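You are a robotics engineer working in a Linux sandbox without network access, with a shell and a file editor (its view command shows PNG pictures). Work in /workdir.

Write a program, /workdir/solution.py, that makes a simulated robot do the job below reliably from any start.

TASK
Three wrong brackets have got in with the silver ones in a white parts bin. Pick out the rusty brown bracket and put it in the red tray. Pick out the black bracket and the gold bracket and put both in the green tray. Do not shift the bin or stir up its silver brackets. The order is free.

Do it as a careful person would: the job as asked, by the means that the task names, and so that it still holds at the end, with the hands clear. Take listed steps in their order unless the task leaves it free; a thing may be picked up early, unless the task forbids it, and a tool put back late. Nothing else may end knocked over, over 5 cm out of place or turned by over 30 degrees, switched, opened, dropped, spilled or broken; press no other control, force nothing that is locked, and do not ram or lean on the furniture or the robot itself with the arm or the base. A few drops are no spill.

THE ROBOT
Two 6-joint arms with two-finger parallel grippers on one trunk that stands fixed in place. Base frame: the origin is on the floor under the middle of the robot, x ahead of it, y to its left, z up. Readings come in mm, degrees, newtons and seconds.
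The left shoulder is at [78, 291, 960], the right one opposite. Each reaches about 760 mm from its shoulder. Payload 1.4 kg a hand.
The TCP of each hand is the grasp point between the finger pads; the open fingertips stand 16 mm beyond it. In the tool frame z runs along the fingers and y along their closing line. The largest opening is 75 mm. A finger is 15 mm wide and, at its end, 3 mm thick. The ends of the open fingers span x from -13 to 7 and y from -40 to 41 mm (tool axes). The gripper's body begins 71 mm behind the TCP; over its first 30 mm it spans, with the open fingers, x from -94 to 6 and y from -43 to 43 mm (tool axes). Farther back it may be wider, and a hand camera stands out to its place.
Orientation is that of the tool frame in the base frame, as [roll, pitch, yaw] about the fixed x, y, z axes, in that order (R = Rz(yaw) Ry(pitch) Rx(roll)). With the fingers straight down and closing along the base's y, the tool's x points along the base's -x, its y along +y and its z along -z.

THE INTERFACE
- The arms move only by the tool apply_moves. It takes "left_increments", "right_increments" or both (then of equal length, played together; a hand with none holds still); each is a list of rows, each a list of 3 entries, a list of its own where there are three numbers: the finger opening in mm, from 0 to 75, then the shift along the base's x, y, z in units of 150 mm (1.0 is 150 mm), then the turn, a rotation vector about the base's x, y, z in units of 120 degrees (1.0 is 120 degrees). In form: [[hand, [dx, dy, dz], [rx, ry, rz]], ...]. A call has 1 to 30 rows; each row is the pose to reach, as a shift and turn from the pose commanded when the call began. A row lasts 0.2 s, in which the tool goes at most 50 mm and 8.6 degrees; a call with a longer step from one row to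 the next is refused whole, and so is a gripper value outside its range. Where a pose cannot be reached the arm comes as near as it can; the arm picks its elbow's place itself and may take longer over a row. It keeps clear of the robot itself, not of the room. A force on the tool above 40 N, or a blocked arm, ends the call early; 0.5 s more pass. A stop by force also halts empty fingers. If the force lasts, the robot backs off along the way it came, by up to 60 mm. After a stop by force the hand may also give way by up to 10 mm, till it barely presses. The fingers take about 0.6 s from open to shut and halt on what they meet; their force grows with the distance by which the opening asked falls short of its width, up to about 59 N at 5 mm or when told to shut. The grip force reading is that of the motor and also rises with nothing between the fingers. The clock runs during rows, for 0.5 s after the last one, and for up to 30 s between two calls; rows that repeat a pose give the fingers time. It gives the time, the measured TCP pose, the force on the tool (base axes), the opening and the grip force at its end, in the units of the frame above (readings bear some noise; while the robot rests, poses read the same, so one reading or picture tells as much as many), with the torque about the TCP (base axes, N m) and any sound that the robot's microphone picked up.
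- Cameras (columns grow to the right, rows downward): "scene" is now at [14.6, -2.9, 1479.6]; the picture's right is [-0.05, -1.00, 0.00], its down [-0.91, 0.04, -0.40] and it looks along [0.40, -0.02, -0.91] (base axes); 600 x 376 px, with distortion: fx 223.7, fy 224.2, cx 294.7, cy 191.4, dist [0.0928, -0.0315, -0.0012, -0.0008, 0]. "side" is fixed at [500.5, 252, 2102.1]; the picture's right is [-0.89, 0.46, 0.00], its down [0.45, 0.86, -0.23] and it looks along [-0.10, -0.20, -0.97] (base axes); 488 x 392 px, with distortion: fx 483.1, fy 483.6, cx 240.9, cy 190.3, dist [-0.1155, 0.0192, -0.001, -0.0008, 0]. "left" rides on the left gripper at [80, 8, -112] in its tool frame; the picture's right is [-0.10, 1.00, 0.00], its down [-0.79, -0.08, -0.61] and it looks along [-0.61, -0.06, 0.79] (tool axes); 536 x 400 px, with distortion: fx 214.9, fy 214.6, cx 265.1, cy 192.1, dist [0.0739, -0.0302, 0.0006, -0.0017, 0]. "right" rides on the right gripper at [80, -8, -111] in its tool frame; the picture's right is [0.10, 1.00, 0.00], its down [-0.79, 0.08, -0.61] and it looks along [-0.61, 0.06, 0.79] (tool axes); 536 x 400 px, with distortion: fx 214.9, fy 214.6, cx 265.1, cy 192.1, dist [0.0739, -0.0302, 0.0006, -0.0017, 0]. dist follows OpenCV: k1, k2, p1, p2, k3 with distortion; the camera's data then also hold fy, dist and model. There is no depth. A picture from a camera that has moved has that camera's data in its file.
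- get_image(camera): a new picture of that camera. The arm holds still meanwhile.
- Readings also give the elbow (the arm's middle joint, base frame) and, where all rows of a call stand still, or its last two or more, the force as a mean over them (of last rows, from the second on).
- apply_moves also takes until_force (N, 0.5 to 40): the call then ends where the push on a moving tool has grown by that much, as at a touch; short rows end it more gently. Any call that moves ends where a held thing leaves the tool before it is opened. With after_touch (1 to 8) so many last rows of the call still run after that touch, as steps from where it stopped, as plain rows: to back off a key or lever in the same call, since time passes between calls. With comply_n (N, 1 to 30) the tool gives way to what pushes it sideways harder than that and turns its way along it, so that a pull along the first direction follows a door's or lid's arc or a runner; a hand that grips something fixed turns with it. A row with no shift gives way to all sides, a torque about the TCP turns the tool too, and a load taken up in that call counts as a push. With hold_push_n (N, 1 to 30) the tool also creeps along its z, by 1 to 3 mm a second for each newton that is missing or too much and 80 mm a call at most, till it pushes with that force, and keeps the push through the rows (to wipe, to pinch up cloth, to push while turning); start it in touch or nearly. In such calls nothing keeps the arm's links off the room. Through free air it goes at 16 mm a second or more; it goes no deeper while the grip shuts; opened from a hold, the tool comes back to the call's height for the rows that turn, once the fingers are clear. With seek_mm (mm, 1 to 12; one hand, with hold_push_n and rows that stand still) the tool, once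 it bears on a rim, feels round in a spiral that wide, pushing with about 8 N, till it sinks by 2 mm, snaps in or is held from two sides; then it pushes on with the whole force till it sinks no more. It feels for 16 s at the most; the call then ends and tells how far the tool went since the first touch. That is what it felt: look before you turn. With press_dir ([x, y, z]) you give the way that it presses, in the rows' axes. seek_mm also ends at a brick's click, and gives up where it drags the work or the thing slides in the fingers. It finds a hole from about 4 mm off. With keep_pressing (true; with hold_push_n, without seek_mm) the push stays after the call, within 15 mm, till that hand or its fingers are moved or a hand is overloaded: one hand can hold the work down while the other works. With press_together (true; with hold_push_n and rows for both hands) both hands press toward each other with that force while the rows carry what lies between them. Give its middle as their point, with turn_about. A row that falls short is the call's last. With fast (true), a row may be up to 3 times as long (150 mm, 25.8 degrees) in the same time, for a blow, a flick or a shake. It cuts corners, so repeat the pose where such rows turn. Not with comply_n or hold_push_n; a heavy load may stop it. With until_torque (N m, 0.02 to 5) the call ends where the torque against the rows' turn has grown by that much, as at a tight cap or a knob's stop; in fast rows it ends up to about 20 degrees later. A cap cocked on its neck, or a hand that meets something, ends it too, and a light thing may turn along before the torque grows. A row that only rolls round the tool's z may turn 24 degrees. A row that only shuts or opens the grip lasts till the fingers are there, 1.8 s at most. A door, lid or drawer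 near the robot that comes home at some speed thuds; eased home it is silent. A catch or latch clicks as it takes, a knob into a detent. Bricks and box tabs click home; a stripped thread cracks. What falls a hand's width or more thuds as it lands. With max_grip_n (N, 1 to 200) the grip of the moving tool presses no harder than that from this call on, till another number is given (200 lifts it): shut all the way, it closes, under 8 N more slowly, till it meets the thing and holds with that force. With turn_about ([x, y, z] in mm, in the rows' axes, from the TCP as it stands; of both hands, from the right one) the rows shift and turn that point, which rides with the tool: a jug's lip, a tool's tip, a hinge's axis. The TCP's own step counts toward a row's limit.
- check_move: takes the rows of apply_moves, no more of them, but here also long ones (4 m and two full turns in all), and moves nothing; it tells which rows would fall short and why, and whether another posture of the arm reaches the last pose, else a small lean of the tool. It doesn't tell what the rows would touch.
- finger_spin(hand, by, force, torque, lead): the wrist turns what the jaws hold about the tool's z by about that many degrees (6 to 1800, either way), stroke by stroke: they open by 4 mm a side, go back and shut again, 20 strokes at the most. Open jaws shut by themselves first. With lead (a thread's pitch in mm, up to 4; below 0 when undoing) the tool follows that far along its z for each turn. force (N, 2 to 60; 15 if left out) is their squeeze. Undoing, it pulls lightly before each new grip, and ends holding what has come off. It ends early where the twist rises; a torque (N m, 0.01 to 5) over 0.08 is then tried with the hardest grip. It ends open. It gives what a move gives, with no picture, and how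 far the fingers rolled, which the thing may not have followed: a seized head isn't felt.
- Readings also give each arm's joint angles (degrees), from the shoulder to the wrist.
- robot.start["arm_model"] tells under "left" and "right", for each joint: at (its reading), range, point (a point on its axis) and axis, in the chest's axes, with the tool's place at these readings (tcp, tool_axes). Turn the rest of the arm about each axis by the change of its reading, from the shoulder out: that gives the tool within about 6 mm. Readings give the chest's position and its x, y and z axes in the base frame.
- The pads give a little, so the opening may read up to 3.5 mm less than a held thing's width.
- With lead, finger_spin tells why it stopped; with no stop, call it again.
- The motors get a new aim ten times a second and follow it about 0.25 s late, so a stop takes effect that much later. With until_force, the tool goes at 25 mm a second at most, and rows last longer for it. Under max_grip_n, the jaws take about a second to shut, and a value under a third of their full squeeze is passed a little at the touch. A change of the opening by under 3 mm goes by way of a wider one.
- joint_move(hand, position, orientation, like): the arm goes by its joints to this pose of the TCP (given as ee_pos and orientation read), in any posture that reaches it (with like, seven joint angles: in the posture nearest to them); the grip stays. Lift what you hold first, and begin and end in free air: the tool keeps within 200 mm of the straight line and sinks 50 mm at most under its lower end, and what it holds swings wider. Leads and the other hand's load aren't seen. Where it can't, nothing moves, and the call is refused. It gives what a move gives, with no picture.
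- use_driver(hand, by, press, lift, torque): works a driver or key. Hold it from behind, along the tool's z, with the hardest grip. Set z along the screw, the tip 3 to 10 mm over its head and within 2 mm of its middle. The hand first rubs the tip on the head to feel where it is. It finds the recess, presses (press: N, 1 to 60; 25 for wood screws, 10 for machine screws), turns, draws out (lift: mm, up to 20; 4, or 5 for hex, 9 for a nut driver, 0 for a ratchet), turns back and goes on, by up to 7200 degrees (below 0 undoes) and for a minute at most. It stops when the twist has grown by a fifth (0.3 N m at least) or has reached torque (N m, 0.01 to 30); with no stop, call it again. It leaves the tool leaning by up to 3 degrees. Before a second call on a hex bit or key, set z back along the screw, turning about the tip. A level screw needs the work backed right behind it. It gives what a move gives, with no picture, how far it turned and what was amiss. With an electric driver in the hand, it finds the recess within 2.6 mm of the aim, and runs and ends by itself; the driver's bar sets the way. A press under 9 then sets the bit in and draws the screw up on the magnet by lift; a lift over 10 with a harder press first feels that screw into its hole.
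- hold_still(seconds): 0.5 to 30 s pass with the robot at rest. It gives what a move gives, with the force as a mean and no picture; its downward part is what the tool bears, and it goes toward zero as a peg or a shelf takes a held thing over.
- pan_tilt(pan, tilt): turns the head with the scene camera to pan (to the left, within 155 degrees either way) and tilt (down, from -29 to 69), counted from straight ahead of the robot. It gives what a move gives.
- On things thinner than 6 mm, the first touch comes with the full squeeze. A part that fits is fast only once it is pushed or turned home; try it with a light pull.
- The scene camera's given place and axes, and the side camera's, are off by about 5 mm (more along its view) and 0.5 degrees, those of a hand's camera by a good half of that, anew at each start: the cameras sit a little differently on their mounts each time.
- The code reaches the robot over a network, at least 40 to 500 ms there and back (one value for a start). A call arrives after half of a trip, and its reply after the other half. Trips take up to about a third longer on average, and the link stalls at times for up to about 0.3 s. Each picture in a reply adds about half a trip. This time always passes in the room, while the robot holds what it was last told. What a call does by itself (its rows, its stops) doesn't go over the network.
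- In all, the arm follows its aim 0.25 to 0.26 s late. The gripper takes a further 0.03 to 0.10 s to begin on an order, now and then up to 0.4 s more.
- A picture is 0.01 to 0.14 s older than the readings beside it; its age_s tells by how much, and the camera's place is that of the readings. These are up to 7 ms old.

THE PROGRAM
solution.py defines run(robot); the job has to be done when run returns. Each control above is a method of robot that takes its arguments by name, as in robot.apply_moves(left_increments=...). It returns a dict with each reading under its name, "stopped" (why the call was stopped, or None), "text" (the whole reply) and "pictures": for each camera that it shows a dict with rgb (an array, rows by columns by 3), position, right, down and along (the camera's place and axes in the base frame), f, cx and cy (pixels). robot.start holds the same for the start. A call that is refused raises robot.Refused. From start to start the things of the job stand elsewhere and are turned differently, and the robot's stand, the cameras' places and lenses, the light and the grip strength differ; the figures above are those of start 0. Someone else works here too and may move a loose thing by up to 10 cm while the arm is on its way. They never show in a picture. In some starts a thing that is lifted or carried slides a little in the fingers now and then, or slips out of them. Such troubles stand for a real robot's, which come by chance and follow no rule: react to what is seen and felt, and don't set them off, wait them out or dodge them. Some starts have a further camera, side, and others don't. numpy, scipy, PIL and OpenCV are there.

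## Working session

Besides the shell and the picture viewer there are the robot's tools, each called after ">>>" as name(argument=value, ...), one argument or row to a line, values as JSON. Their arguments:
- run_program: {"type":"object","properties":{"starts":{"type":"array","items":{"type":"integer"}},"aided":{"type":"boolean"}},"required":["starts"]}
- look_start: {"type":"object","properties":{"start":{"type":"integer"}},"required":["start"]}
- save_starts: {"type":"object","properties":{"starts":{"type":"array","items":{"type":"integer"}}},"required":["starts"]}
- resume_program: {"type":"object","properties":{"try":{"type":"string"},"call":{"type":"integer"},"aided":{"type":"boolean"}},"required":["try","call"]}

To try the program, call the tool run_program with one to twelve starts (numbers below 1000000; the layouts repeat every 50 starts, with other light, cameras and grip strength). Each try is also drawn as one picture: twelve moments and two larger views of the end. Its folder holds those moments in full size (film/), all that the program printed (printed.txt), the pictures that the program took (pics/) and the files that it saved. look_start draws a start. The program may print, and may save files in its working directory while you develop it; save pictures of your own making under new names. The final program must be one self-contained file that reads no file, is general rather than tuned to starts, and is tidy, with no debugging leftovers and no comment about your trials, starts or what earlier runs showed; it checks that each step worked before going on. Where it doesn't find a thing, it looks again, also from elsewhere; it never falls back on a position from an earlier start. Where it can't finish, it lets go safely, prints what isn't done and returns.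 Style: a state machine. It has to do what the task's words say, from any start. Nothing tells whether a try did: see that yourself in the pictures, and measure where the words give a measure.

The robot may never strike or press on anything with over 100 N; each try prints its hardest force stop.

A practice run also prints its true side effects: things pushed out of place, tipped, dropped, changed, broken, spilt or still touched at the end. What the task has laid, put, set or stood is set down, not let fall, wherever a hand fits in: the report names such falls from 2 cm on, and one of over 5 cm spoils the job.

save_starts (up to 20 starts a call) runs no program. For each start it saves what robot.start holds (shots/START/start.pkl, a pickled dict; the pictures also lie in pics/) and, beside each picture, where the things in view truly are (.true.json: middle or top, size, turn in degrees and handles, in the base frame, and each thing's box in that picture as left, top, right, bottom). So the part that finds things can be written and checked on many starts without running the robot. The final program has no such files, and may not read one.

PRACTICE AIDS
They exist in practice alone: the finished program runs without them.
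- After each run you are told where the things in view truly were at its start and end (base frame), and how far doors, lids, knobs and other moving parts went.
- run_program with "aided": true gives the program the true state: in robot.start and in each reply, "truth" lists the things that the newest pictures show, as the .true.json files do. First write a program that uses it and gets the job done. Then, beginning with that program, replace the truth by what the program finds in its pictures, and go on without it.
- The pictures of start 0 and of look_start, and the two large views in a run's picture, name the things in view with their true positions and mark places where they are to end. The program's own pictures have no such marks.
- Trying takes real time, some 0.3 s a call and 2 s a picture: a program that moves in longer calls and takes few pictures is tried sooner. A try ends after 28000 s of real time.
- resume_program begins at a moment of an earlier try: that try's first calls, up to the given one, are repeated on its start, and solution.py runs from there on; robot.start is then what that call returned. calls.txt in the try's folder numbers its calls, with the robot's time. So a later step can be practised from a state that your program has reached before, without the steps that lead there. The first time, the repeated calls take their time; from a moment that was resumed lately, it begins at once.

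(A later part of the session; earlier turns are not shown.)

View /workdir/view/a.png

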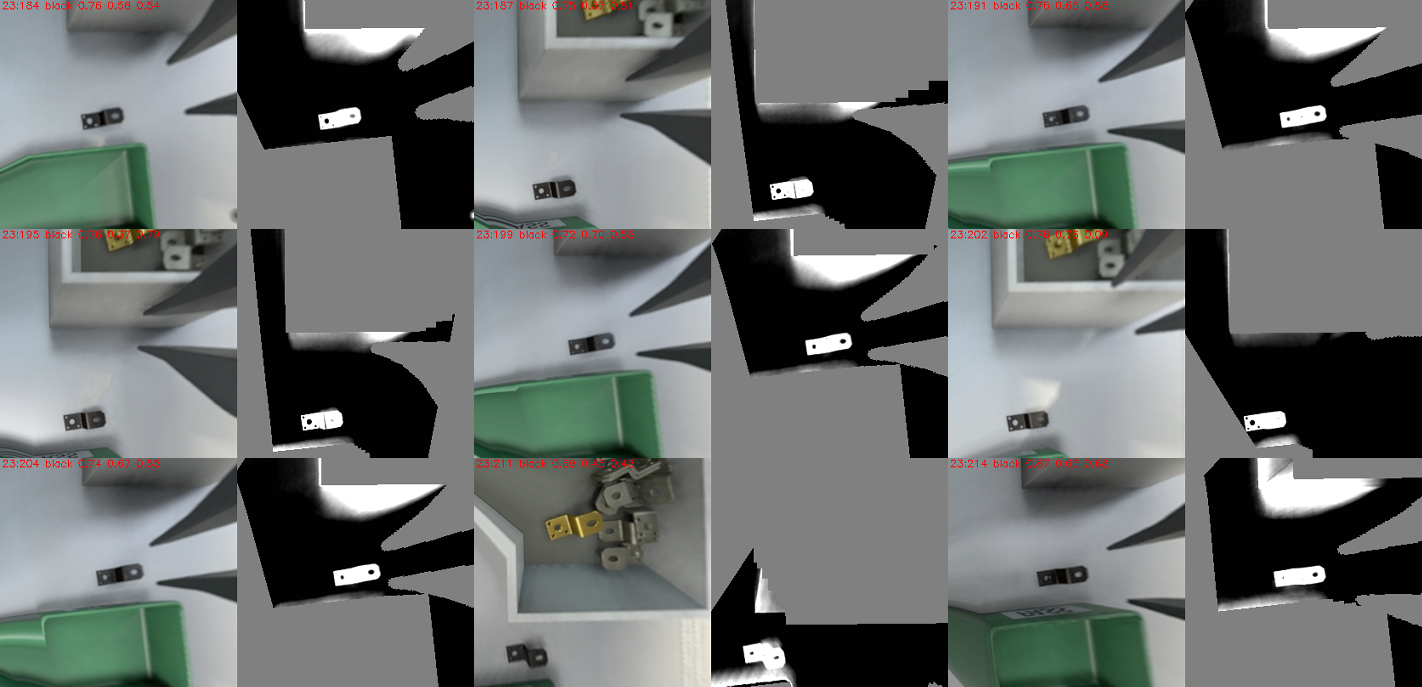

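```bash
cd /workdir; ls; cat build.sh; wc -l src/*; cat src/a_geometry.py src/b_models.py src/c_view.py
```

```text
build.sh
dev
pics
runs
shots
solution.py
src
src_ok13
src_old3
start0
view
#!/bin/bash
# build.sh dev [fault file] | final
cd /workdir
cat src/[a-y]_*.py > solution.py
if [ "$1" = dev ]; then cat src/z_dev.py $2 >> solution.py; fi
python -c "import ast;ast.parse(open('solution.py').read())" && wc -l solution.py
  100 src/a_geometry.py
  121 src/b_models.py
  129 src/c_view.py
  210 src/d_arm.py
   92 src/e_find.py
  103 src/f_bracket.py
  121 src/g_plan.py
  361 src/h_job.py
  104 src/z_dev.py
 1341 total
"""Sort three wrong brackets out of a parts bin and into two trays.

The head camera finds the bin and the trays. The hand cameras measure them, and the brackets,
against the fingers themselves, because the arms' readings are several millimetres and degrees
off. Lengths are in mm, angles in degrees, and poses are 4 x 4 matrices in the base frame.
"""
import contextlib
import itertools
from dataclasses import dataclass

import cv2
import numpy as np
from scipy.optimize import least_squares
from scipy.spatial.transform import Rotation

TABLE_Z = 780.0
DESTINATION = {"rusty": "red", "gold": "green", "black": "green"}


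# ------------------------------------------------------------------------------------ geometry

def pose(position=(0, 0, 0), axes=np.eye(3)):
    matrix = np.eye(4)
    matrix[:3, :3], matrix[:3, 3] = axes, position
    return matrix


def turn(axis, angle):
    """Turn about the axis "x", "y" or "z", as a pose."""
    return pose(axes=Rotation.from_euler(axis, angle, degrees=True).as_matrix())


def twist(step):
    """Pose from a shift and a rotation vector; several steps give several poses."""
    step = np.asarray(step, float)
    matrix = np.zeros(step.shape[:-1] + (4, 4))
    matrix[..., :3, :3] = Rotation.from_rotvec(step[..., 3:], degrees=True).as_matrix()
    matrix[..., :3, 3], matrix[..., 3, 3] = step[..., :3], 1
    return matrix


def difference(end, start):
    """Shift and rotation vector, along the base's axes, that lead from start to end."""
    spin = Rotation.from_matrix(end[..., :3, :3] @ np.swapaxes(start[..., :3, :3], -1, -2))
    return np.concatenate([end[..., :3, 3] - start[..., :3, 3], spin.as_rotvec(degrees=True)], -1)


def stepped(start, step):
    """The reverse of difference."""
    matrix = twist(step)
    matrix[..., :3, :3] = matrix[..., :3, :3] @ start[..., :3, :3]
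    matrix[..., :3, 3] += start[..., :3, 3]
    return matrix


def raised(start, height):
    return pose((0, 0, height)) @ start


def inverse(matrix):
    return np.linalg.inv(matrix)


def carry(matrix, points):
    """Points taken along by one pose or by each of several."""
    return np.asarray(points) @ np.swapaxes(matrix[..., :3, :3], -1, -2) + matrix[..., None, :3, 3]


def heading(vector):
    return float(np.degrees(np.arctan2(vector[1], vector[0])))


def length(vectors):
    return np.linalg.norm(vectors, axis=-1)


def grid(*values):
    return np.array(list(itertools.product(*values)), float)


def rectangle(half, z):
    """Corners, counter-clockwise from above."""
    return np.array([[-1, -1, 1], [1, -1, 1], [1, 1, 1], [-1, 1, 1]]) * np.array([*half, z])


def along_edges(starts, ends, spacing, spare=0.06):
    """Evenly spaced points on line segments, with the segments' directions."""
    points, directions = [], []
    for start, end in zip(starts, ends):
        span = length(end - start)
        share = np.linspace(spare, 1 - spare, max(2, round(span / spacing)))[:, None]
        points.append(start + share * (end - start))
        directions.append(np.tile((end - start) / span, (len(share), 1)))
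    return np.concatenate(points), np.concatenate(directions)


def around(corners, spacing):
    return along_edges(corners, np.roll(corners, -1, 0), spacing)


# -------------------------------------------------------------------------------------- shapes

@dataclass(frozen=True)
class Container:
    """An open box with its origin in the middle of its rim; the sizes are half widths."""
    outer: tuple
    inner: tuple
    floor: tuple
    depth: float
    height: float

    def wall_gap(self, points):
        """How far points, given in the box's frame, stay from its walls."""
        across, z = np.abs(points[..., :2]), points[..., 2]
        share = np.clip(-z / self.depth, 0, 1)[..., None]
        cavity = (1 - share) * np.array(self.inner) + share * np.array(self.floor)
        outside = np.maximum((across - self.outer).max(-1), z)
        return np.maximum(outside, (cavity - across).min(-1))

    def shows(self, points, eye, margin=0.0):
        """Which points inside the box are seen from the eye through its opening."""
        share = np.clip(-points[..., 2] / (eye[..., 2] - points[..., 2]), 0, 1)[..., None]
        crossing = np.abs(points[..., :2] + share * (eye[..., :2] - points[..., :2]))
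        return (crossing < np.array(self.inner) - margin).all(-1) | (points[..., 2] > 0)

    def hides(self, points, eye):
        """Which points on the table round the box it hides from the eye."""
        hidden = False
        for z in np.linspace(-self.height, 0, 6):
            share = np.clip((z - points[..., 2]) / (eye[..., 2] - points[..., 2]), 0, 1)[..., None]
            crossing = np.abs(points[..., :2] + share * (eye[..., :2] - points[..., :2]))
            hidden = hidden | (crossing < np.add(self.outer, 2)).all(-1)
        return hidden


BIN = Container(outer=(60.0, 63.05), inner=(54.25, 58.0), floor=(42.0, 45.5), depth=26.0, height=66.1)
TRAY = Container(outer=(53.05, 37.85), inner=(49.5, 34.5), floor=(48.0, 33.0), depth=24.0, height=28.0)
TRAY_CORNER = 6.2
SHAPES = {"bin": BIN, "red": TRAY, "green": TRAY}
PLATE = np.array([160.0, 435.0, 859.0])      # front, side and top of the plate that carries the arms

# A finger in the tool frame: straight in front, and ever thicker and wider toward the hand.
FINGER_FRONT, FINGER_TIP = 7.0, 16.0
FINGER_THICKNESS = ([-45, -36, -28, -20, -14, -8, -4, 0, 4, 8, 12, 16],
                    [27.0, 17.8, 14.46, 11.16, 8.57, 6.72, 6.12, 5.39, 4.68, 3.97, 3.27, 2.51])
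FINGER_BACK = ([-45, -20, -10, 0, 10, 16], [-60.0, -36.87, -28.45, -19.13, -10.21, -3.43])
FINGER_HOLLOW = ([-20, -10, 0, 10, 16], [1.4, 0.92, 0.17, 0.02, 0.06])
HAND_BODY = np.concatenate([grid(np.linspace(-94, 7, 8), np.linspace(-55, 55, 9), (-45, -70, -100)),
                            grid((50, 80, 108), (-30, 0, 30), (-92, -115, -140))])
DOWN = pose(axes=np.diag([-1.0, 1.0, -1.0]))


def finger_section(opening, side, z):
    """The four corners of a finger's cross section."""
    near = opening / 2
    return grid((np.interp(z, *FINGER_BACK), FINGER_FRONT),
                (side * near, side * (near + np.interp(z, *FINGER_THICKNESS))), (z,))


def finger_points(opening):
    corners = np.array([finger_section(opening, side, z)
                        for side in (-1, 1) for z in np.arange(FINGER_TIP, -45, -4)])
    return np.concatenate([corners, (corners[:, :2] + corners[:, 2:]) / 2], 1).reshape(-1, 3)


def hand_points(opening):
    return np.concatenate([finger_points(opening), HAND_BODY])


def finger_outline(opening):
    """Points, directions and brightness steps of the fingers' edges as their camera sees them."""
    def front(z, side):
        return np.c_[np.full(len(z), FINGER_FRONT), side * (opening / 2 + np.interp(z, *FINGER_THICKNESS)), z]

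    def back(z, side):
        return np.c_[np.interp(z, *FINGER_BACK), side * (opening / 2 + np.interp(z, *FINGER_HOLLOW)), z]

    points, directions = [], []
    for side in (-1, 1):
        z = np.linspace(14.5, -35, 34)
        points += [front(z, side), np.tile([FINGER_FRONT, side * (opening / 2 + 1.25), FINGER_TIP], (4, 1))]
        directions += [side * (front(z + 0.5, side) - front(z - 0.5, side)), np.tile([0, -1.0, 0], (4, 1))]
        if opening > 24:
            z = np.linspace(11, -19, 16)
            points.append(back(z, side))
            directions.append(side * (back(z - 0.5, side) - back(z + 0.5, side)))
    points = np.concatenate(points)
    return points, np.concatenate(directions), -np.ones(len(points))


def bin_outline(eye):
    """The bin's edges that show from the eye; the rim is brighter than the inside and the walls."""
    rim, base = rectangle(BIN.outer, 0), rectangle(np.subtract(BIN.outer, 0.3), -BIN.height)
    facing = np.array([-eye[1], eye[0], eye[1], -eye[0]]) > np.tile(BIN.outer[::-1], 2) + 12
    parts = [(*around(rectangle(BIN.inner, 0), 4), -1)]
    for i in range(4):
        parts.append((*along_edges([rim[i]], [rim[i - 3]], 5), int(facing[i])))
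        if facing[i]:
            parts.append((*along_edges([base[i]], [base[i - 3]], 5), 0))
        if facing[i] or facing[i - 1]:
            parts.append((*along_edges([rim[i]], [base[i]], 5), 0))
    points, directions, steps = zip(*parts)
    return np.concatenate(points), np.concatenate(directions), np.repeat(steps, [len(p) for p in points])


def tray_corners():
    arcs = np.radians(np.arange(-180, 180, 90)[:, None] + np.linspace(0, 90, 4))
    rounding = TRAY_CORNER * np.stack([np.cos(arcs), np.sin(arcs), 0 * arcs], -1)
    middles = [rectangle(np.subtract(TRAY.outer, TRAY_CORNER), z) for z in (-3.5, -TRAY.height)]
    return (np.array(middles)[:, :, None] + rounding).reshape(-1, 3)


def tray_outline(eye):
    """The tray's silhouette from the eye, with its colour inside."""
    corners = tray_corners()
    shadow = (corners[:, :2] - eye[:2]) / (eye[2] - corners[:, 2:])
    hull = cv2.convexHull(shadow.astype(np.float32), clockwise=False, returnPoints=False)[:, 0]
    points, directions = around(corners[hull], 3)
    return points, directions, np.ones(len(points))


# ------------------------------------------------------------------------------------ pictures

class View:
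    """A picture with its camera's lens and pose, and the pixels that the hand covers."""

    def __init__(self, picture):
        self.rgb = np.asarray(picture["rgb"], np.float32)
        self.grey = self.rgb.mean(2)
        self.size = np.array(self.grey.shape[::-1])
        self.focal = np.array([picture["f"], picture.get("fy", picture["f"])], float)
        self.centre = np.array([picture["cx"], picture["cy"]], float)
        self.distortion = np.array(picture.get("dist", np.zeros(5)), float)
        axes = Rotation.from_matrix(np.transpose([picture[key] for key in ("right", "down", "along")]))
        self.pose = pose(picture["position"], axes.as_matrix())
        self.covered = np.zeros(self.grey.shape, np.uint8)

    @property
    def eye(self):
        return self.pose[:3, 3]

    def pixels(self, points):
        """Pixels of points given in the camera's frame; what is far out of view stays out."""
        x, y = np.moveaxis(points[..., :2] / np.maximum(points[..., 2:], 1e-3), -1, 0)
        k1, k2, p1, p2, k3 = self.distortion
        r = np.minimum(x * x + y * y, 3.0)
        scale = 1 + r * (k1 + r * (k2 + r * k3))
        bent = np.stack([x * scale + p2 * r, y * scale + p1 * r], -1)
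        bent *= 1 + 2 * np.clip(p2 * x + p1 * y, -0.1, 0.1)[..., None]
        return np.clip(bent * self.focal + self.centre, -5000, 5000)

    def project(self, points, frame=np.eye(4)):
        return self.pixels(carry(inverse(self.pose) @ frame, points))

    def on_plane(self, pixels, z):
        """Where the rays through these pixels meet the level z."""
        lens = np.array([[self.focal[0], 0, self.centre[0]], [0, self.focal[1], self.centre[1]], [0, 0, 1]])
        flat = cv2.undistortPoints(np.asarray(pixels, float).reshape(-1, 1, 2), lens, self.distortion)[:, 0]
        rays = np.c_[flat, np.ones(len(flat))] @ self.pose[:3, :3].T
        return self.eye + rays * ((z - self.eye[2]) / np.minimum(rays[:, 2], -1e-3))[:, None]

    def sees(self, pixels, border=3):
        index = np.clip(np.round(pixels).astype(int), 0, self.size - 1)
        within = ((pixels >= border) & (pixels < self.size - border)).all(-1)
        return within & (self.covered[index[..., 1], index[..., 0]] == 0)

    def cover(self, points):
        """Mark the convex hull of points, given in the camera's frame, as covered."""
        hull = cv2.convexHull(np.round(self.pixels(points)).astype(np.int32))
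        cv2.fillConvexPoly(self.covered, hull, 1)
        cv2.polylines(self.covered, [hull], True, 1, 5)


def sample(image, pixels):
    """The image's values at rows of pixels."""
    pixels = pixels.astype(np.float32)
    return cv2.remap(image, pixels[..., 0], pixels[..., 1], cv2.INTER_CUBIC, borderMode=cv2.BORDER_REPLICATE)


def find_edges(image, pixels, normals, steps, reach):
    """Offset along each normal to the nearest clear edge of the expected sign, and its strength."""
    offsets = np.arange(-reach - 1, reach + 1.01, 0.5)
    line = pixels[:, None] + offsets[:, None] * normals[:, None]
    sideways = (normals @ [[0, 1], [-1, 0]])[:, None]
    profile = sum(sample(image, line + k * sideways) for k in (-1, 0, 1)) / 3
    slope, offsets = profile[:, 2:] - profile[:, :-2], offsets[1:-1]
    slope = np.where(steps[:, None] == 0, np.abs(slope), slope * steps[:, None])
    peaks = (slope[:, 1:-1] >= slope[:, :-2]) & (slope[:, 1:-1] > slope[:, 2:])
    merit = np.where(peaks, slope[:, 1:-1], 0) * np.exp(-0.5 * (offsets[1:-1] / reach) ** 2)
    best = merit.argmax(1) + 1
    before, peak, after = (slope[np.arange(len(best)), best + k] for k in (-1, 0, 1))
    shift = offsets[best] + 0.25 * (before - after) / np.minimum(before - 2 * peak + after, -1e-6)
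    return shift, np.where(merit.max(1) > 0, peak, 0)


def outline_normals(view, frame, outline):
    """Pixels of an outline's points, and the directions across it in the picture."""
    points, directions, _ = outline
    pixels = view.pixels(carry(frame, points))
    tangents = view.pixels(carry(frame, points + directions / 2)) - pixels
    return pixels, tangents @ [[0, -1], [1, 0]] / np.maximum(length(tangents), 1e-6)[:, None]


def sweep_outline(view, image, frame, outline, trials, contrast):
    """How well an outline lies on edges after each of many small steps from its pose."""
    (points, _, steps), normals = outline, outline_normals(view, frame, outline)[1]
    pixels, image = view.pixels(carry(frame @ twist(trials), points)), cv2.GaussianBlur(image, (0, 0), 1)
    rise = np.tanh((sample(image, pixels + 2 * normals) - sample(image, pixels - 2 * normals)) / contrast)
    return np.where(view.sees(pixels), np.where(steps == 0, np.abs(rise), rise * steps), 0.3).mean(1)


def match_outline(view, image, frame, outline, reach, contrast):
    """Pair an outline's points with edges: the points, edge pixels, normals and weights."""
    (points, _, steps), (pixels, normals) = outline, outline_normals(view, frame, outline)
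    seen = view.sees(pixels) & ((steps != 0) | (reach <= 3))      # an edge of unknown sign has to be near
    if not seen.any():
        return points[seen], pixels[seen], normals[seen], np.zeros(0)
    shift, strength = find_edges(image, pixels[seen], normals[seen], steps[seen], reach)
    weights = np.where(strength > contrast / 5, np.minimum(strength / contrast, 1), 0)
    return points[seen], pixels[seen] + shift[:, None] * normals[seen], normals[seen], weights


def fit_outlines(sightings, frame_at, spread, reaches, contrast, step=np.zeros(6)):
    """Find the step that lays outlines on their edges; spread tells how large it may well be.

    A sighting is a view, its image and a function that gives the outline for an eye; frame_at
    turns steps into the outline's pose in the camera's frame. Also gives the quality of the fit:
    the share of the outline that ended on edges.
    """
    def misses(steps):
        frames = frame_at(steps)
        return np.concatenate([((view.pixels(carry(frames, points)) - targets) * normals).sum(-1)
                               for view, (points, targets, normals, _) in matches], -1)

    stiffness, nudges = 2 / np.square(spread), np.vstack([np.zeros(6), 0.01 * np.eye(6)])
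    for reach in reaches:
        frame = frame_at(step)
        matches = [(view, match_outline(view, image, frame, outline(inverse(frame)[:3, 3]), reach, contrast))
                   for view, image, outline in sightings]
        weights = np.concatenate([match[3] for _, match in matches])
        if np.count_nonzero(weights) < 20:
            return step, 0.0
        for _ in range(4):
            now, *nudged = misses(step + nudges)
            slopes = (nudged - now) / 0.01
            trusted = slopes * weights / (1 + (now * 4 / reach) ** 2)
            step = step - np.linalg.solve(trusted @ slopes.T + np.diag(stiffness), trusted @ now + stiffness * step)
    return step, float(np.sum((weights > 0) * np.exp(-(misses(step) / 0.8) ** 2)) / max(len(weights), 70))
```

```bash
cd /workdir; cat src/d_arm.py src/e_find.py
```

```text
# ---------------------------------------------------------------------------------------- arms

class Slipped(Exception):
    """The held bracket has left the fingers."""


class Blocked(Exception):
    """A move has ended early."""


class Arm:
    """One arm: its kinematics, the friction and offsets of its joints, and its camera."""

    LAG = np.array([0.18, 0.8, 0.5, 0.38, 0.4, 0.33])     # how far a joint first trails its command
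    OFFSET = np.array([0.8, 0.8, 0.8, 3.0, 3.0, 3.0])     # how far its reading may be off
    MARGIN = np.array([[5, 5, 20, 4, 5, 4], [5, 5, 5, 4, 5, 4]])    # always kept from its two ends
    SPARE = np.array([5, 5, 10, 4, 5, 5])                           # and, beyond that, in plans

    def __init__(self, robot, side):
        start, model = robot.start, robot.start["arm_model"][side]
        self.robot, self.side = robot, side
        self.listed = [i for i, (low, high) in enumerate(model["range"]) if high > low]
        chest = pose(start["chest position"], Rotation.from_matrix(np.transpose(start["chest axes"])).as_matrix())
        self.rest = np.array(model["at"])[self.listed]
        self.limits = np.array(model["range"])[self.listed].T + self.MARGIN * [[1], [-1]]
        self.points = carry(chest, np.array(model["point"])[self.listed])
        axes = np.array(model["axis"])[self.listed] @ chest[:3, :3].T
        self.axes = axes / length(axes)[:, None]
        self.tool = chest @ pose(model["tcp"], Rotation.from_matrix(np.transpose(model["tool_axes"])).as_matrix())
        self.offset, self.aligned = np.zeros(6), False
        self.lag = {1: self.LAG.copy(), -1: -self.LAG}
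        self.read(start)
        self.command, self.opening = self.joints.copy(), min(self.width, 75.0)
        self.lens = View(start["pictures"][side])
        self.stated_mount = self.mount = inverse(self.forward(self.joints)[0]) @ self.lens.pose
        self.finger_views, self.calibrated, self.load = [], False, None
        self.calibrate(self.lens)

    # Kinematics

    def forward(self, joints):
        """Tool pose and Jacobian (per degree) for one set of joint angles or for several."""
        frame = np.broadcast_to(np.eye(4), joints.shape[:-1] + (4, 4))
        origins, axes = [], []
        for i, (point, axis) in enumerate(zip(self.points, self.axes)):
            origins.append(frame[..., :3, :3] @ point + frame[..., :3, 3])
            axes.append(frame[..., :3, :3] @ axis)
            swing = twist((joints[..., i, None] - self.rest[i]) * np.r_[0, 0, 0, axis])
            frame = frame @ pose(point) @ swing @ pose(-point)
        frame, origins, axes = frame @ self.tool, np.stack(origins, -2), np.stack(axes, -2)
        columns = np.concatenate([np.radians(np.cross(axes, frame[..., None, :3, 3] - origins)), axes], -1)
        return frame, np.swapaxes(columns, -1, -2)

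    def solve(self, targets, guess, limits=(-np.inf, np.inf)):
        """Joint angles that come nearest to tool poses, and by how much they miss them."""
        joints = np.clip(np.broadcast_to(guess, targets.shape[:-2] + (6,)), *limits)
        weights = np.array([1, 1, 1, 2, 2, 2.0])
        for _ in range(25):
            frames, jacobians = self.forward(joints)
            errors, jacobians = (difference(targets, frames) * weights)[..., None], jacobians * weights[:, None]
            steps, free = np.zeros(joints.shape), np.ones(joints.shape, bool)
            for _ in range(3):      # a joint that meets its limit stays there, and the others make up for it
                usable, left = jacobians * free[..., None, :], errors - jacobians @ (steps * ~free)[..., None]
                across = np.swapaxes(usable, -1, -2)
                wanted = np.linalg.solve(across @ usable + 0.05 * np.eye(6), across @ left)[..., 0]
                wanted = np.where(free, wanted * 20 / np.maximum(np.abs(wanted).max(-1, keepdims=True), 20), steps)
                steps = np.clip(wanted, limits[0] - joints, limits[1] - joints)
                free &= steps == wanted
            joints = joints + steps
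            if np.abs(steps).max() < 0.005:
                break
        return joints, length(errors[..., 0])

    def posture(self, targets, guess):
        """Joint readings at which the tool truly stands at these poses, or as near as it can."""
        return self.solve(targets, guess + self.offset, self.limits + self.offset)[0] - self.offset

    def reaches(self, targets):
        """Which poses the arm reaches with some way to spare in every joint."""
        return self.solve(targets, self.rest, self.limits + self.offset + self.SPARE * [[1], [-1]])[1] < 0.5

    def body_gap(self, points):
        """How far points stay from the plate under the arms and from this arm's shoulder."""
        return np.minimum((np.abs(points) - PLATE).max(-1) - 10, length(points[..., :2] - self.points[0, :2]) - 65)

    def bearing(self, point):
        """Direction from the arm's base to a point."""
        return heading(point[:2] - self.points[0, :2])

    @property
    def pose(self):
        """Where the tool truly is, as far as the camera has told."""
        return self.forward(self.joints + self.offset)[0]

    def extent(self):
        """Points of the hand and of what it holds, in the tool frame."""
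        if self.load is None:
            return hand_points(self.width)
        return np.concatenate([hand_points(self.width), carry(self.load, BRACKET.reshape(-1, 3))])

    def read(self, reply):
        axes = Rotation.from_euler("xyz", reply[f"{self.side}_orientation"], degrees=True).as_matrix()
        angles = np.array(reply[f"{self.side}_joint angles"])[self.listed]
        self.joints = self.solve(pose(reply[f"{self.side}_ee_pos"], axes), angles)[0]
        self.width = reply[f"{self.side}_grip_width"]

    # Motion

    def course(self, start, end, pace):
        """Joint angles along a gentle move to a tool pose, on which the tool swings round the arm's base."""
        first, last, base = self.forward(start + self.offset)[0], self.posture(end, self.rest), self.points[0, :2]
        polar = np.array([[length(at[:2] - base), np.radians(self.bearing(at)), at[2]] for at in (first[:3, 3], end[:3, 3])])
        step = difference(end, first)
        count = int(np.ceil(1.4 * max(length(step[:3]) / pace, length(step[3:]) / 6, 0.01)))
        shares = (1 - np.cos(np.pi * np.arange(1, count + 1)[:, None] / count)) / 2
        radius, bearing, z = (polar[0] + shares * (polar[1] - polar[0])).T
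        guesses = start + shares * (last - start)
        tools = self.forward(guesses + self.offset)[0]
        tools[:, :3, 3] = np.c_[base[0] + radius * np.cos(bearing), base[1] + radius * np.sin(bearing), z]
        return self.posture(tools, guesses)

    def move(self, *targets, pace=30.0, learn=True):
        """Go through tool poses, at most pace mm a row, and lead each joint by what it trails."""
        path = [self.joints]
        for target in targets:
            path.extend(self.course(path[-1], target, pace))
        commands, way, turned = [], np.zeros(6), self.joints.copy()
        lead = self.command - self.joints
        for before, after in zip(path, path[1:]):
            now = np.where(np.abs(after - before) > 0.02, np.sign(after - before), way)
            turned = np.where(now != way, before, turned)
            way = now
            lead = np.select([way > 0, way < 0], [self.lag[1], self.lag[-1]], lead)
            commands.append(after + lead)
        # The arm ignores steps under a millimetre; a last twitch of the wrist makes it take them up.
        way[5], turned[5] = 1, path[-1][5] - 0.5
        final = np.r_[commands[-1][:5], path[-1][5] + self.lag[1][5]]
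        self.play(commands[:-1] + [final - (0, 0, 0, 0, 0, 1.3), final, final])
        if learn:
            for sign, lag in self.lag.items():
                trail = sign * np.clip(sign * (self.command - self.joints), -0.3 * self.LAG, 2.5 * self.LAG)
                shown = (way == sign) & (sign * (self.joints - turned) > 0.1)
                lag[shown] += 0.4 * (trail - lag)[shown]

    def play(self, commands):
        """Send joint commands as rows of apply_moves."""
        rows = [self.command]
        for command in commands:
            step = difference(*self.forward(np.array([command, rows[-1]]))[0])
            count = int(max(length(step[:3]) / 44, length(step[3:]) / 7.6)) + 1
            rows.extend(np.linspace(rows[-1], command, count + 1)[1:])
        for first in range(1, len(rows), 30):
            batch = np.array(rows[first:first + 30])
            steps = difference(self.forward(batch)[0], self.forward(self.command)[0])
            increments = [[self.opening, (step[:3] / 150).tolist(), (step[3:] / 120).tolist()] for step in steps]
            reply = self.robot.apply_moves(**{f"{self.side}_increments": increments})
            self.read(reply)
            short = reply["stopped"] or any("out of reach" in key for key in reply)
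            self.command = self.joints.copy() if short else batch[-1]
            if self.load is not None and self.width < 4:
                raise Slipped
            if short:
                raise Blocked

    def set_opening(self, opening):
        if opening != self.opening:
            self.opening = float(opening)
            self.play([self.command] * 4)

    # Camera

    def calibrate(self, view):
        """Find from the fingers' edges how the camera truly sits on the hand."""
        width = self.width
        self.finger_views.append((view, view.grey, lambda eye: finger_outline(width)))
        step, quality = fit_outlines(self.finger_views[-3:], lambda x: inverse(stepped(self.stated_mount, x)),
                                     np.array([10, 10, 10, 1, 1, 1]), (14, 8, 4, 2.5), 30)
        if quality > 0.5:
            self.mount, self.calibrated = stepped(self.stated_mount, step), True
        return quality

    def dress(self, view):
        """Give a view this camera's true pose, and mark what the hand and its load cover."""
        view.pose, view.covered = self.pose @ self.mount, np.zeros_like(view.covered)
        to_camera = inverse(self.mount)
        levels = (FINGER_TIP, 0, -14, -30, -45)
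        for side, span in itertools.product((-1, 1), zip(levels, levels[1:])):
            view.cover(carry(to_camera, np.concatenate([finger_section(self.width, side, z) for z in span])))
        view.covered[int(view.pixels(carry(to_camera, [[FINGER_FRONT, 0, -36]]))[0, 1]):] = 1
        if self.load is not None:
            view.cover(carry(to_camera @ self.load, grid((-22, 22), (-10, 10), (-9, 9))))
        return view

    def look(self):
        return self.dress(View(self.robot.get_image(camera=self.side)["pictures"][self.side]))

    def align(self, seen, height):
        """Correct the joint offsets so that a thing seen at this pose stands level at its height."""
        relative = inverse(self.pose) @ seen
        freedom = self.OFFSET / (4 if self.aligned else 1)

        def errors(change):
            thing = self.forward(self.joints + self.offset + change)[0] @ relative
            return np.r_[np.degrees(thing[:2, 2]) / 0.1, (thing[2, 3] - height) / 0.2, change / freedom]

        self.offset = self.offset + least_squares(errors, np.zeros(6)).x
        self.aligned = True
        return self.pose @ relative


# ------------------------------------------------------------------- finding the bin and trays

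WORK_RADIUS = 800.0     # nothing farther from the robot belongs to the job


def rim_level(name):
    return TABLE_Z + SHAPES[name].height


def spot_bins(view, centre, radius):
    """Rough poses of bright square rims with a darker inside near a point, the clearest first."""
    step, inward, half = 2.5, 3, round(np.mean(BIN.outer + BIN.inner) / 2.5)
    span = np.arange(-radius - 70, radius + 70, step)
    plane = np.stack([*np.meshgrid(span, span, indexing="ij"), np.zeros((len(span),) * 2)], -1)
    brightness, found = np.log(view.grey + 15), []
    for yaw in range(0, 90, 6):
        frame = pose((*centre[:2], rim_level("bin"))) @ turn("z", yaw)
        pixels = view.project(plane, frame)
        image, seen = cv2.GaussianBlur(sample(brightness, pixels), (0, 0), 0.8), view.sees(pixels)
        sides = []
        for axis, sign in itertools.product((0, 1), (-1, 1)):
            drop = np.clip(image - np.roll(image, sign * inward, axis), -0.15, 0.25)
            drop *= seen & np.roll(seen, sign * inward, axis)
            sides.append(np.roll(cv2.blur(drop, (41, 1) if axis == 0 else (1, 41)), -sign * half, axis))
        score = np.mean(sides, 0) + np.min(sides, 0) / 2
        score *= (length(plane) < radius) & (length(carry(frame, plane)[..., :2]) < WORK_RADIUS)
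        best = np.unravel_index(score.argmax(), score.shape)
        found.append((score[best], frame @ pose(plane[best])))
    distinct = []
    for score, frame in sorted(found, key=lambda item: -item[0]):
        if score > 0.1 and all(length(frame[:2, 3] - other[:2, 3]) > 25 for other in distinct):
            distinct.append(frame)
    return distinct[:3]


def spot_trays(view, name):
    """Rough poses of patches with the colour and about the size of a tray, the likeliest first."""
    red, green, blue = np.moveaxis(view.rgb, -1, 0)
    if name == "red":
        strong = (red - np.maximum(green, blue) > 0.35 * red + 4) & (green - blue < 0.25 * (red - blue))
    else:
        strong = green - np.maximum(red, blue) > 0.16 * green + 4
    strong = cv2.morphologyEx((strong & (view.covered == 0)).astype(np.uint8), cv2.MORPH_OPEN, np.ones((2, 2)))
    found = []
    for contour in cv2.findContours(strong, cv2.RETR_EXTERNAL, cv2.CHAIN_APPROX_NONE)[0]:
        patch = view.on_plane(cv2.convexHull(contour), TABLE_Z + TRAY.height / 2)[:, :2].astype(np.float32)
        middle, sides, yaw = cv2.minAreaRect(patch)
        misfit = abs(np.log(max(cv2.contourArea(patch), 1) / (4.8 * np.prod(TRAY.outer))))
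        if len(contour) >= 24 and misfit < 1 and length(middle) < WORK_RADIUS:
            found.append((misfit, pose((*middle, rim_level(name))) @ turn("z", yaw + 90 * (sides[0] < sides[1]))))
    return [frame for _, frame in sorted(found, key=lambda item: item[0])]


def fit_container(view, name, guess, tilt, wide):
    """Pose of the bin or a tray from its edges near a level guess, and the quality of that fit."""
    image, outline = (view.grey, bin_outline) if name == "bin" else (-view.rgb.min(2), tray_outline)
    start, spread = inverse(view.pose) @ guess, np.array([40, 40, 4 * tilt, tilt, tilt, 30])
    trials = np.zeros((1, 6))
    if wide:
        shifts = np.arange(-8, 9) * length(start[:3, 3]) / 60
        trials = grid(shifts, shifts, (-12, 0, 12) if tilt > 1 else (0,), (0,), (0,), range(-9, 10, 3))
        points, directions, steps = outline(inverse(start)[:3, 3])
        merits = sweep_outline(view, image, start, (points[::2], directions[::2], steps[::2]), trials, 25)
        trials = trials[np.argsort(-merits)[:5]]
    fits = [fit_outlines([(view, image, outline)], lambda x: start @ twist(x), spread, (6, 4, 3, 2), 20, trial)
            for trial in trials]
    return max(((guess @ twist(step), quality - 0.02 * np.sum((step / spread)[2:5] ** 2)) for step, quality in fits),
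               key=lambda fit: fit[1])


def measure_container(view, name, guess, tilt):
    """Exact pose of the bin or a tray in a hand camera's view, or None.

    The guess is tried first; tilt tells by how many degrees the view's pose may be off.
    """
    def starts():
        yield guess, False
        yield guess, True
        for frame in spot_bins(view, guess[:3, 3], 130) if name == "bin" else spot_trays(view, name):
            yield frame, True
            yield frame @ turn("z", 90), True

    best, quality = None, 0.55
    for start, wide in starts():
        frame, merit = fit_container(view, name, start, tilt, wide)
        if merit > quality:
            best, quality = frame @ turn("z", 0 if frame[:3, 0] @ guess[:3, 0] > 0 else 180), merit
        if quality > 0.75:
            break
    return best
```

```bash
cd /workdir; cat src/f_bracket.py src/g_plan.py
```

```text
# ------------------------------------------------------------------------ finding the brackets

# A Z bracket about its middle: foot, web and raised tab, with x along it and y across it.
BRACKET = np.array([grid((-17, 0.75), (-7, 7), (-4.5, -3)), grid((-0.75, 0.75), (-7, 7), (-4.5, 4.5)),
                    grid((-0.75, 16.3), (-7, 7), (3, 4.5))])
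BRACKET_POINTS = np.concatenate([grid((-17, -11, -5, 0), (-7, 0, 7), (-4.5,)), grid((0, 5, 11, 17), (-7, 0, 7), (4.5,))])
LIES = (np.eye(4), turn("y", 25), turn("x", 90), turn("x", -90))      # flat, tipped, on either side
CELL = 0.75     # size of a cell in a map of the ground


def lowest(frames, points):
    return carry(frames, points)[..., 2].min(-1)


class Ground:
    """A view's map of the floor of a container, or of the table round a point, as if from above."""

    def __init__(self, view, name, frame, places):
        self.name, shape = name, SHAPES.get(name)
        self.level, radius = (-shape.depth, 50) if shape else (0.0, 95)
        self.eye = carry(inverse(frame), [view.eye])[0]
        span = np.arange(-radius - 32, radius + 32, CELL)
        self.cells = np.stack([*np.meshgrid(span, span), np.full((len(span),) * 2, self.level + 4)], -1)
        pixels = view.project(self.cells, frame)
        self.seen, self.floor = view.sees(pixels), length(self.cells[..., :2]) < radius
        if shape:
            self.seen &= shape.shows(self.cells, self.eye, margin=1)
            self.floor = (np.abs(self.cells[..., :2]) < shape.floor).all(-1)
        else:
            for other, place in places.items():
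                self.seen &= ~SHAPES[other].hides(carry(inverse(place) @ frame, self.cells),
                                                  carry(inverse(place), [view.eye])[0])
        red, green, blue = np.moveaxis(np.log(np.maximum(sample(view.rgb, pixels), 0) + 6), -1, 0)
        self.tints = np.stack([red - green, blue - green, (red + green + blue) / 3])
        self.glare = np.clip((np.exp(red) - 230) / 25, 0, 1)

    def evidence(self, colour):
        """How much each cell looks like a bracket of this colour, from -1 to 1; 0 if it is hidden."""
        red, blue, light = self.tints
        if colour == "rusty":
            clues = [(red - 0.28) / 0.1, (-blue - 0.22) / 0.12, (2.2 * red + blue) / 0.2]
        elif colour == "gold":
            paled = blue - self.glare * (0.25 if self.name == "table" else 0.45)      # glare turns it white
            clues = [(-paled - 0.45) / 0.15, (red + 0.12) / 0.1, (-paled - 2.2 * red) / 0.2]
        else:
            redder, bluer, lighter = self.tints - np.median(self.tints[:, self.seen & self.floor], 1)[:, None, None]
            clues = [(0.3 - np.abs(red)) / 0.08, (blue + 0.45) / 0.1]
            if self.name == "bin":      # its floor is dark too, but greenish
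                clues.append((6 * np.clip(redder + bluer, -0.1, 0.1) - lighter - 0.75) / 0.3)
            elif self.name == "table":
                clues += [(-lighter - 0.5) / 0.3, (0.3 - blue) / 0.08]
            else:
                greyer = np.minimum(redder * (1 if self.name == "green" else -1), 0.3)
                clues.append(12 * greyer - 4 * np.maximum(lighter, -0.5) - 2.8)
        return (np.clip(np.min(clues, 0), -1, 1) * self.seen).astype(np.float32)

    def silhouette(self, bracket, cell, half):
        """The cells that a bracket at this pose hides, in a square round one cell."""
        points = carry(bracket, BRACKET.reshape(-1, 3)) - self.eye
        middle = self.cells[cell] - self.eye
        corners = (points[:, :2] * middle[2] / points[:, 2:] - middle[:2]) / CELL + half
        mask = np.zeros((2 * (2 * half + 1),) * 2, np.uint8)
        for box in np.round((2 * corners + 0.5) * 16).astype(np.int32).reshape(3, 8, 2):
            cv2.fillConvexPoly(mask, cv2.convexHull(box), 1, shift=4)
        return cv2.resize(mask.astype(np.float32), (2 * half + 1,) * 2, interpolation=cv2.INTER_AREA)

    def matches(self, colour):
        """The patches most like a bracket of this colour: their weight, how well they fit, and the pose."""
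        half, slack = 29, 12
        evidence = self.evidence(colour)
        promise = cv2.GaussianBlur(evidence, (0, 0), 5) - cv2.GaussianBlur(np.maximum(evidence, 0), (0, 0), 25)
        promise[~(self.floor & self.seen)] = -2

        def match(cell, lie, yaw):
            bracket = turn("z", yaw) @ lie
            bracket = pose((*self.cells[cell][:2], self.level - lowest(bracket, BRACKET_POINTS))) @ bracket
            mask = self.silhouette(bracket, cell, half)
            window = evidence[tuple(slice(i - half - slack, i + half + slack + 1) for i in cell)]
            _, total, _, (column, row) = cv2.minMaxLoc(cv2.matchTemplate(window, mask, cv2.TM_CCORR))
            inside = np.maximum(window[row:row + len(mask), column:column + len(mask)], 0)
            border = cv2.dilate(mask, np.ones((13, 13))) - cv2.dilate(mask, np.ones((5, 5)))
            fit = total / mask.sum() - (inside * border).sum() / border.sum()
            shift = pose(((column - slack) * CELL, (row - slack) * CELL, 0))
            return total * (1 if lie is LIES[0] else 0.96), fit, shift @ bracket

        for _ in range(3):
            cell = np.unravel_index(promise.argmax(), promise.shape)
            if promise[cell] < -0.3:
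                return
            promise[length(self.cells - self.cells[cell]) < 16] = -2
            rough = sorted(itertools.product(LIES, range(0, 360, 12)), key=lambda guess: -match(cell, *guess)[0])
            yield max((match(cell, lie, yaw + step) for lie, yaw in rough[:4] for step in range(-6, 7, 2)),
                      key=lambda found: found[0])

    def find(self, colour):
        """The pose, in this ground's frame, of the bracket of a colour, or None."""
        if np.count_nonzero(self.seen & self.floor) < 500:
            return None
        needed = 0.55 if (self.name, colour) == ("table", "black") else 0.25     # much on the table is black
        found = [match for match in self.matches(colour) if match[1] > needed]
        return max(found, key=lambda match: match[0])[2] if found else None


# ------------------------------------------------------------------------------------ planning

CLEAR_Z = TABLE_Z + BIN.height + 24     # hands travel and look from above this level


def clearances(arm, tools, points, places):
    """How near the points of each tool pose come to a wall of the bin or a tray, or to the robot."""
    gaps = [SHAPES[name].wall_gap(carry(inverse(frame) @ tools, points)) for name, frame in places.items()]
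    return np.min(gaps + [arm.body_gap(carry(tools, points))], (0, 2))


def plan_look(arm, name, frame, distances, earlier, places):
    """A tool pose from which the hand camera best shows a container or a patch of table, or None.

    Earlier camera places are shunned, so that a second look is a different one.
    """
    shape, middle, bearing = SHAPES.get(name), frame[:3, 3], arm.bearing(frame[:3, 3])
    tools = []
    for lean, spin in grid(range(-10, 41, 10), range(-75, 76, 15)):
        camera = turn("z", bearing) @ turn("y", -lean) @ turn("z", spin) @ DOWN @ arm.mount
        for distance, above in grid(distances, np.radians((12, 19, 26))):
            aside = pose((0, distance * np.sin(above), -distance * np.cos(above)))
            tools.append(pose(middle, camera[:3, :3]) @ aside @ inverse(arm.mount))
    tools = np.array(tools)
    tools = tools[(lowest(tools, arm.extent()) > CLEAR_Z) & (clearances(arm, tools, arm.extent(), {}) > 12)]
    tools = tools[arm.reaches(tools)] if len(tools) else tools
    if not len(tools):
        return None
    cameras, lens = tools @ arm.mount, arm.dress(arm.lens)
    eyes = cameras[:, None, :3, 3]
    patch = grid(np.linspace(-1, 1, 7), np.linspace(-1, 1, 7), (1,))
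    floor = carry(frame, patch * ((*shape.floor, 4 - shape.depth) if shape else (60, 60, 4)))
    edges = carry(frame, around(rectangle(shape.outer if shape else (70, 70), 0), 12)[0])

    def shown(points):
        crossing = points + (eyes - points) * ((PLATE[2] - points[:, 2]) / (eyes[..., 2] - points[:, 2]))[..., None]
        pixels = lens.pixels(carry(inverse(cameras), points))
        return lens.sees(pixels) & (np.abs(crossing[..., :2]) > PLATE[:2] + 10).any(-1)

    visible = shown(floor)
    for other, place in places.items():
        local = carry(inverse(place), floor), carry(inverse(place), eyes)
        visible &= shape.shows(*local) if other == name else ~SHAPES[other].hides(*local)
    pixels, rays = lens.pixels(carry(inverse(cameras), edges)), eyes[:, 0] - middle
    framed = ((pixels > 35) & (pixels < lens.size - 35)).all(-1)
    swing = (np.degrees(np.arctan2(tools[:, 1, 1], tools[:, 0, 1])) - 90 - bearing + 180) % 360 - 180
    merit = visible.mean(1) + 2 * framed.mean(1) + 0.5 * shown(edges).mean(1)
    merit += 0.3 * rays[:, 2] / length(rays) - length(rays) / 1000 - np.abs(swing) / 700
    for eye in earlier:
        merit -= 0.5 * np.clip(1 - length(eyes[:, 0] - eye) / 90, 0, 1)
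    return tools[merit.argmax()]


@dataclass
class Grip:
    """How to take a bracket: the tool's pose in its frame, the fingers' opening and the width they close on."""
    relative: np.ndarray
    opening: float
    width: float


def plan_grip(arm, bracket, places, others, openings):
    """The best grip at a bracket's web that this arm reaches and that clears walls and other brackets, or None."""
    upright = abs(bracket[2, 2]) > abs(bracket[2, 1])
    across, width = (bracket[:3, 1], 14.0) if upright else (bracket[:3, 2], 9.0)
    bottom = lowest(bracket, BRACKET_POINTS)
    tip = np.array([(FINGER_FRONT + FINGER_BACK[1][-1]) / 2, 0, FINGER_TIP])
    grips, tools, merits = [], [], []
    for opening in openings:
        fingers, hand = finger_points(opening), hand_points(opening)
        for flip, tilt, roll in grid((-90, 90), range(-10, 46, 5), (0, -8, 8, -16, 16)):
            axes = turn("z", heading(across) + flip) @ turn("x", roll) @ turn("y", -tilt) @ DOWN
            for along in (2, -1, 5) if upright else (0,):
                spot = carry(bracket, [[along, 0, 0]])[0] - axes[:3, :3] @ tip
                tool = pose((*spot[:2], bottom + 1.8 - lowest(axes, fingers)), axes[:3, :3])
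                gap = clearances(arm, tool[None], hand, places)[0]
                if len(others):
                    gap = min(gap, length(carry(tool, fingers[fingers[:, 2] > 2])[:, None] - others).min() - 1)
                if gap >= 0:
                    cost = abs(tilt - 20) / 10 + abs(roll) / 2.5 + abs(along - 2) / 3 + (openings[0] - opening) / 4
                    grips.append(Grip(inverse(bracket) @ tool, opening, width))
                    tools.append(tool)
                    merits.append(2 * min(gap, 3) - cost)
    best = best_reached(arm, np.array(tools), np.array(merits))
    return None if best is None else grips[best]


def plan_release(arm, grip, bracket, name, places, others, spots):
    """Tool pose, in the tray's frame, that sets the held bracket down at one of these spots, or None.

    The bracket's pose is the one it was picked up in: it is set down as nearly so as the arm can.
    """
    tray, load = places[name], inverse(grip.relative)
    held = pose(axes=(bracket @ grip.relative)[:3, :3])
    held = turn("z", 90 - heading(held[:3, 1])) @ held
    points = np.concatenate([hand_points(grip.opening), carry(load, BRACKET_POINTS)])
    tools, costs = [], []
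    for spot in carry(tray, grid(spots, (0,), (-TRAY.depth,))):
        for yaw, lean in grid(range(-75, 76, 15), range(-20, 31, 5)):
            tool = turn("z", arm.bearing(spot) + yaw) @ turn("y", -lean) @ held
            position = spot - (tool @ load)[:3, 3]
            tools.append(pose((*position[:2], spot[2] + 3 - lowest(tool, points)), tool[:3, :3]))
            costs.append(abs(yaw) / 30 + abs(lean) / 3)
    tools = np.array(tools)
    gaps = clearances(arm, tools, points, places)
    if len(others):
        low = points[points[:, 2] > -5]
        gaps = np.minimum(gaps, length(carry(tools, low)[:, :, None] - others).min((1, 2)) + 1)
    best = best_reached(arm, tools, np.where(gaps > 2, np.minimum(gaps, 9) - costs, -np.inf))
    return None if best is None else inverse(tray) @ tools[best]


def best_reached(arm, tools, merits):
    """Index of the best tool pose that the arm can come down to, or None."""
    if len(tools):
        merits = np.where(arm.reaches(tools) & arm.reaches(raised(tools, 35)), merits, -np.inf)
        if merits.max() > -np.inf:
            return merits.argmax()
    return None
```

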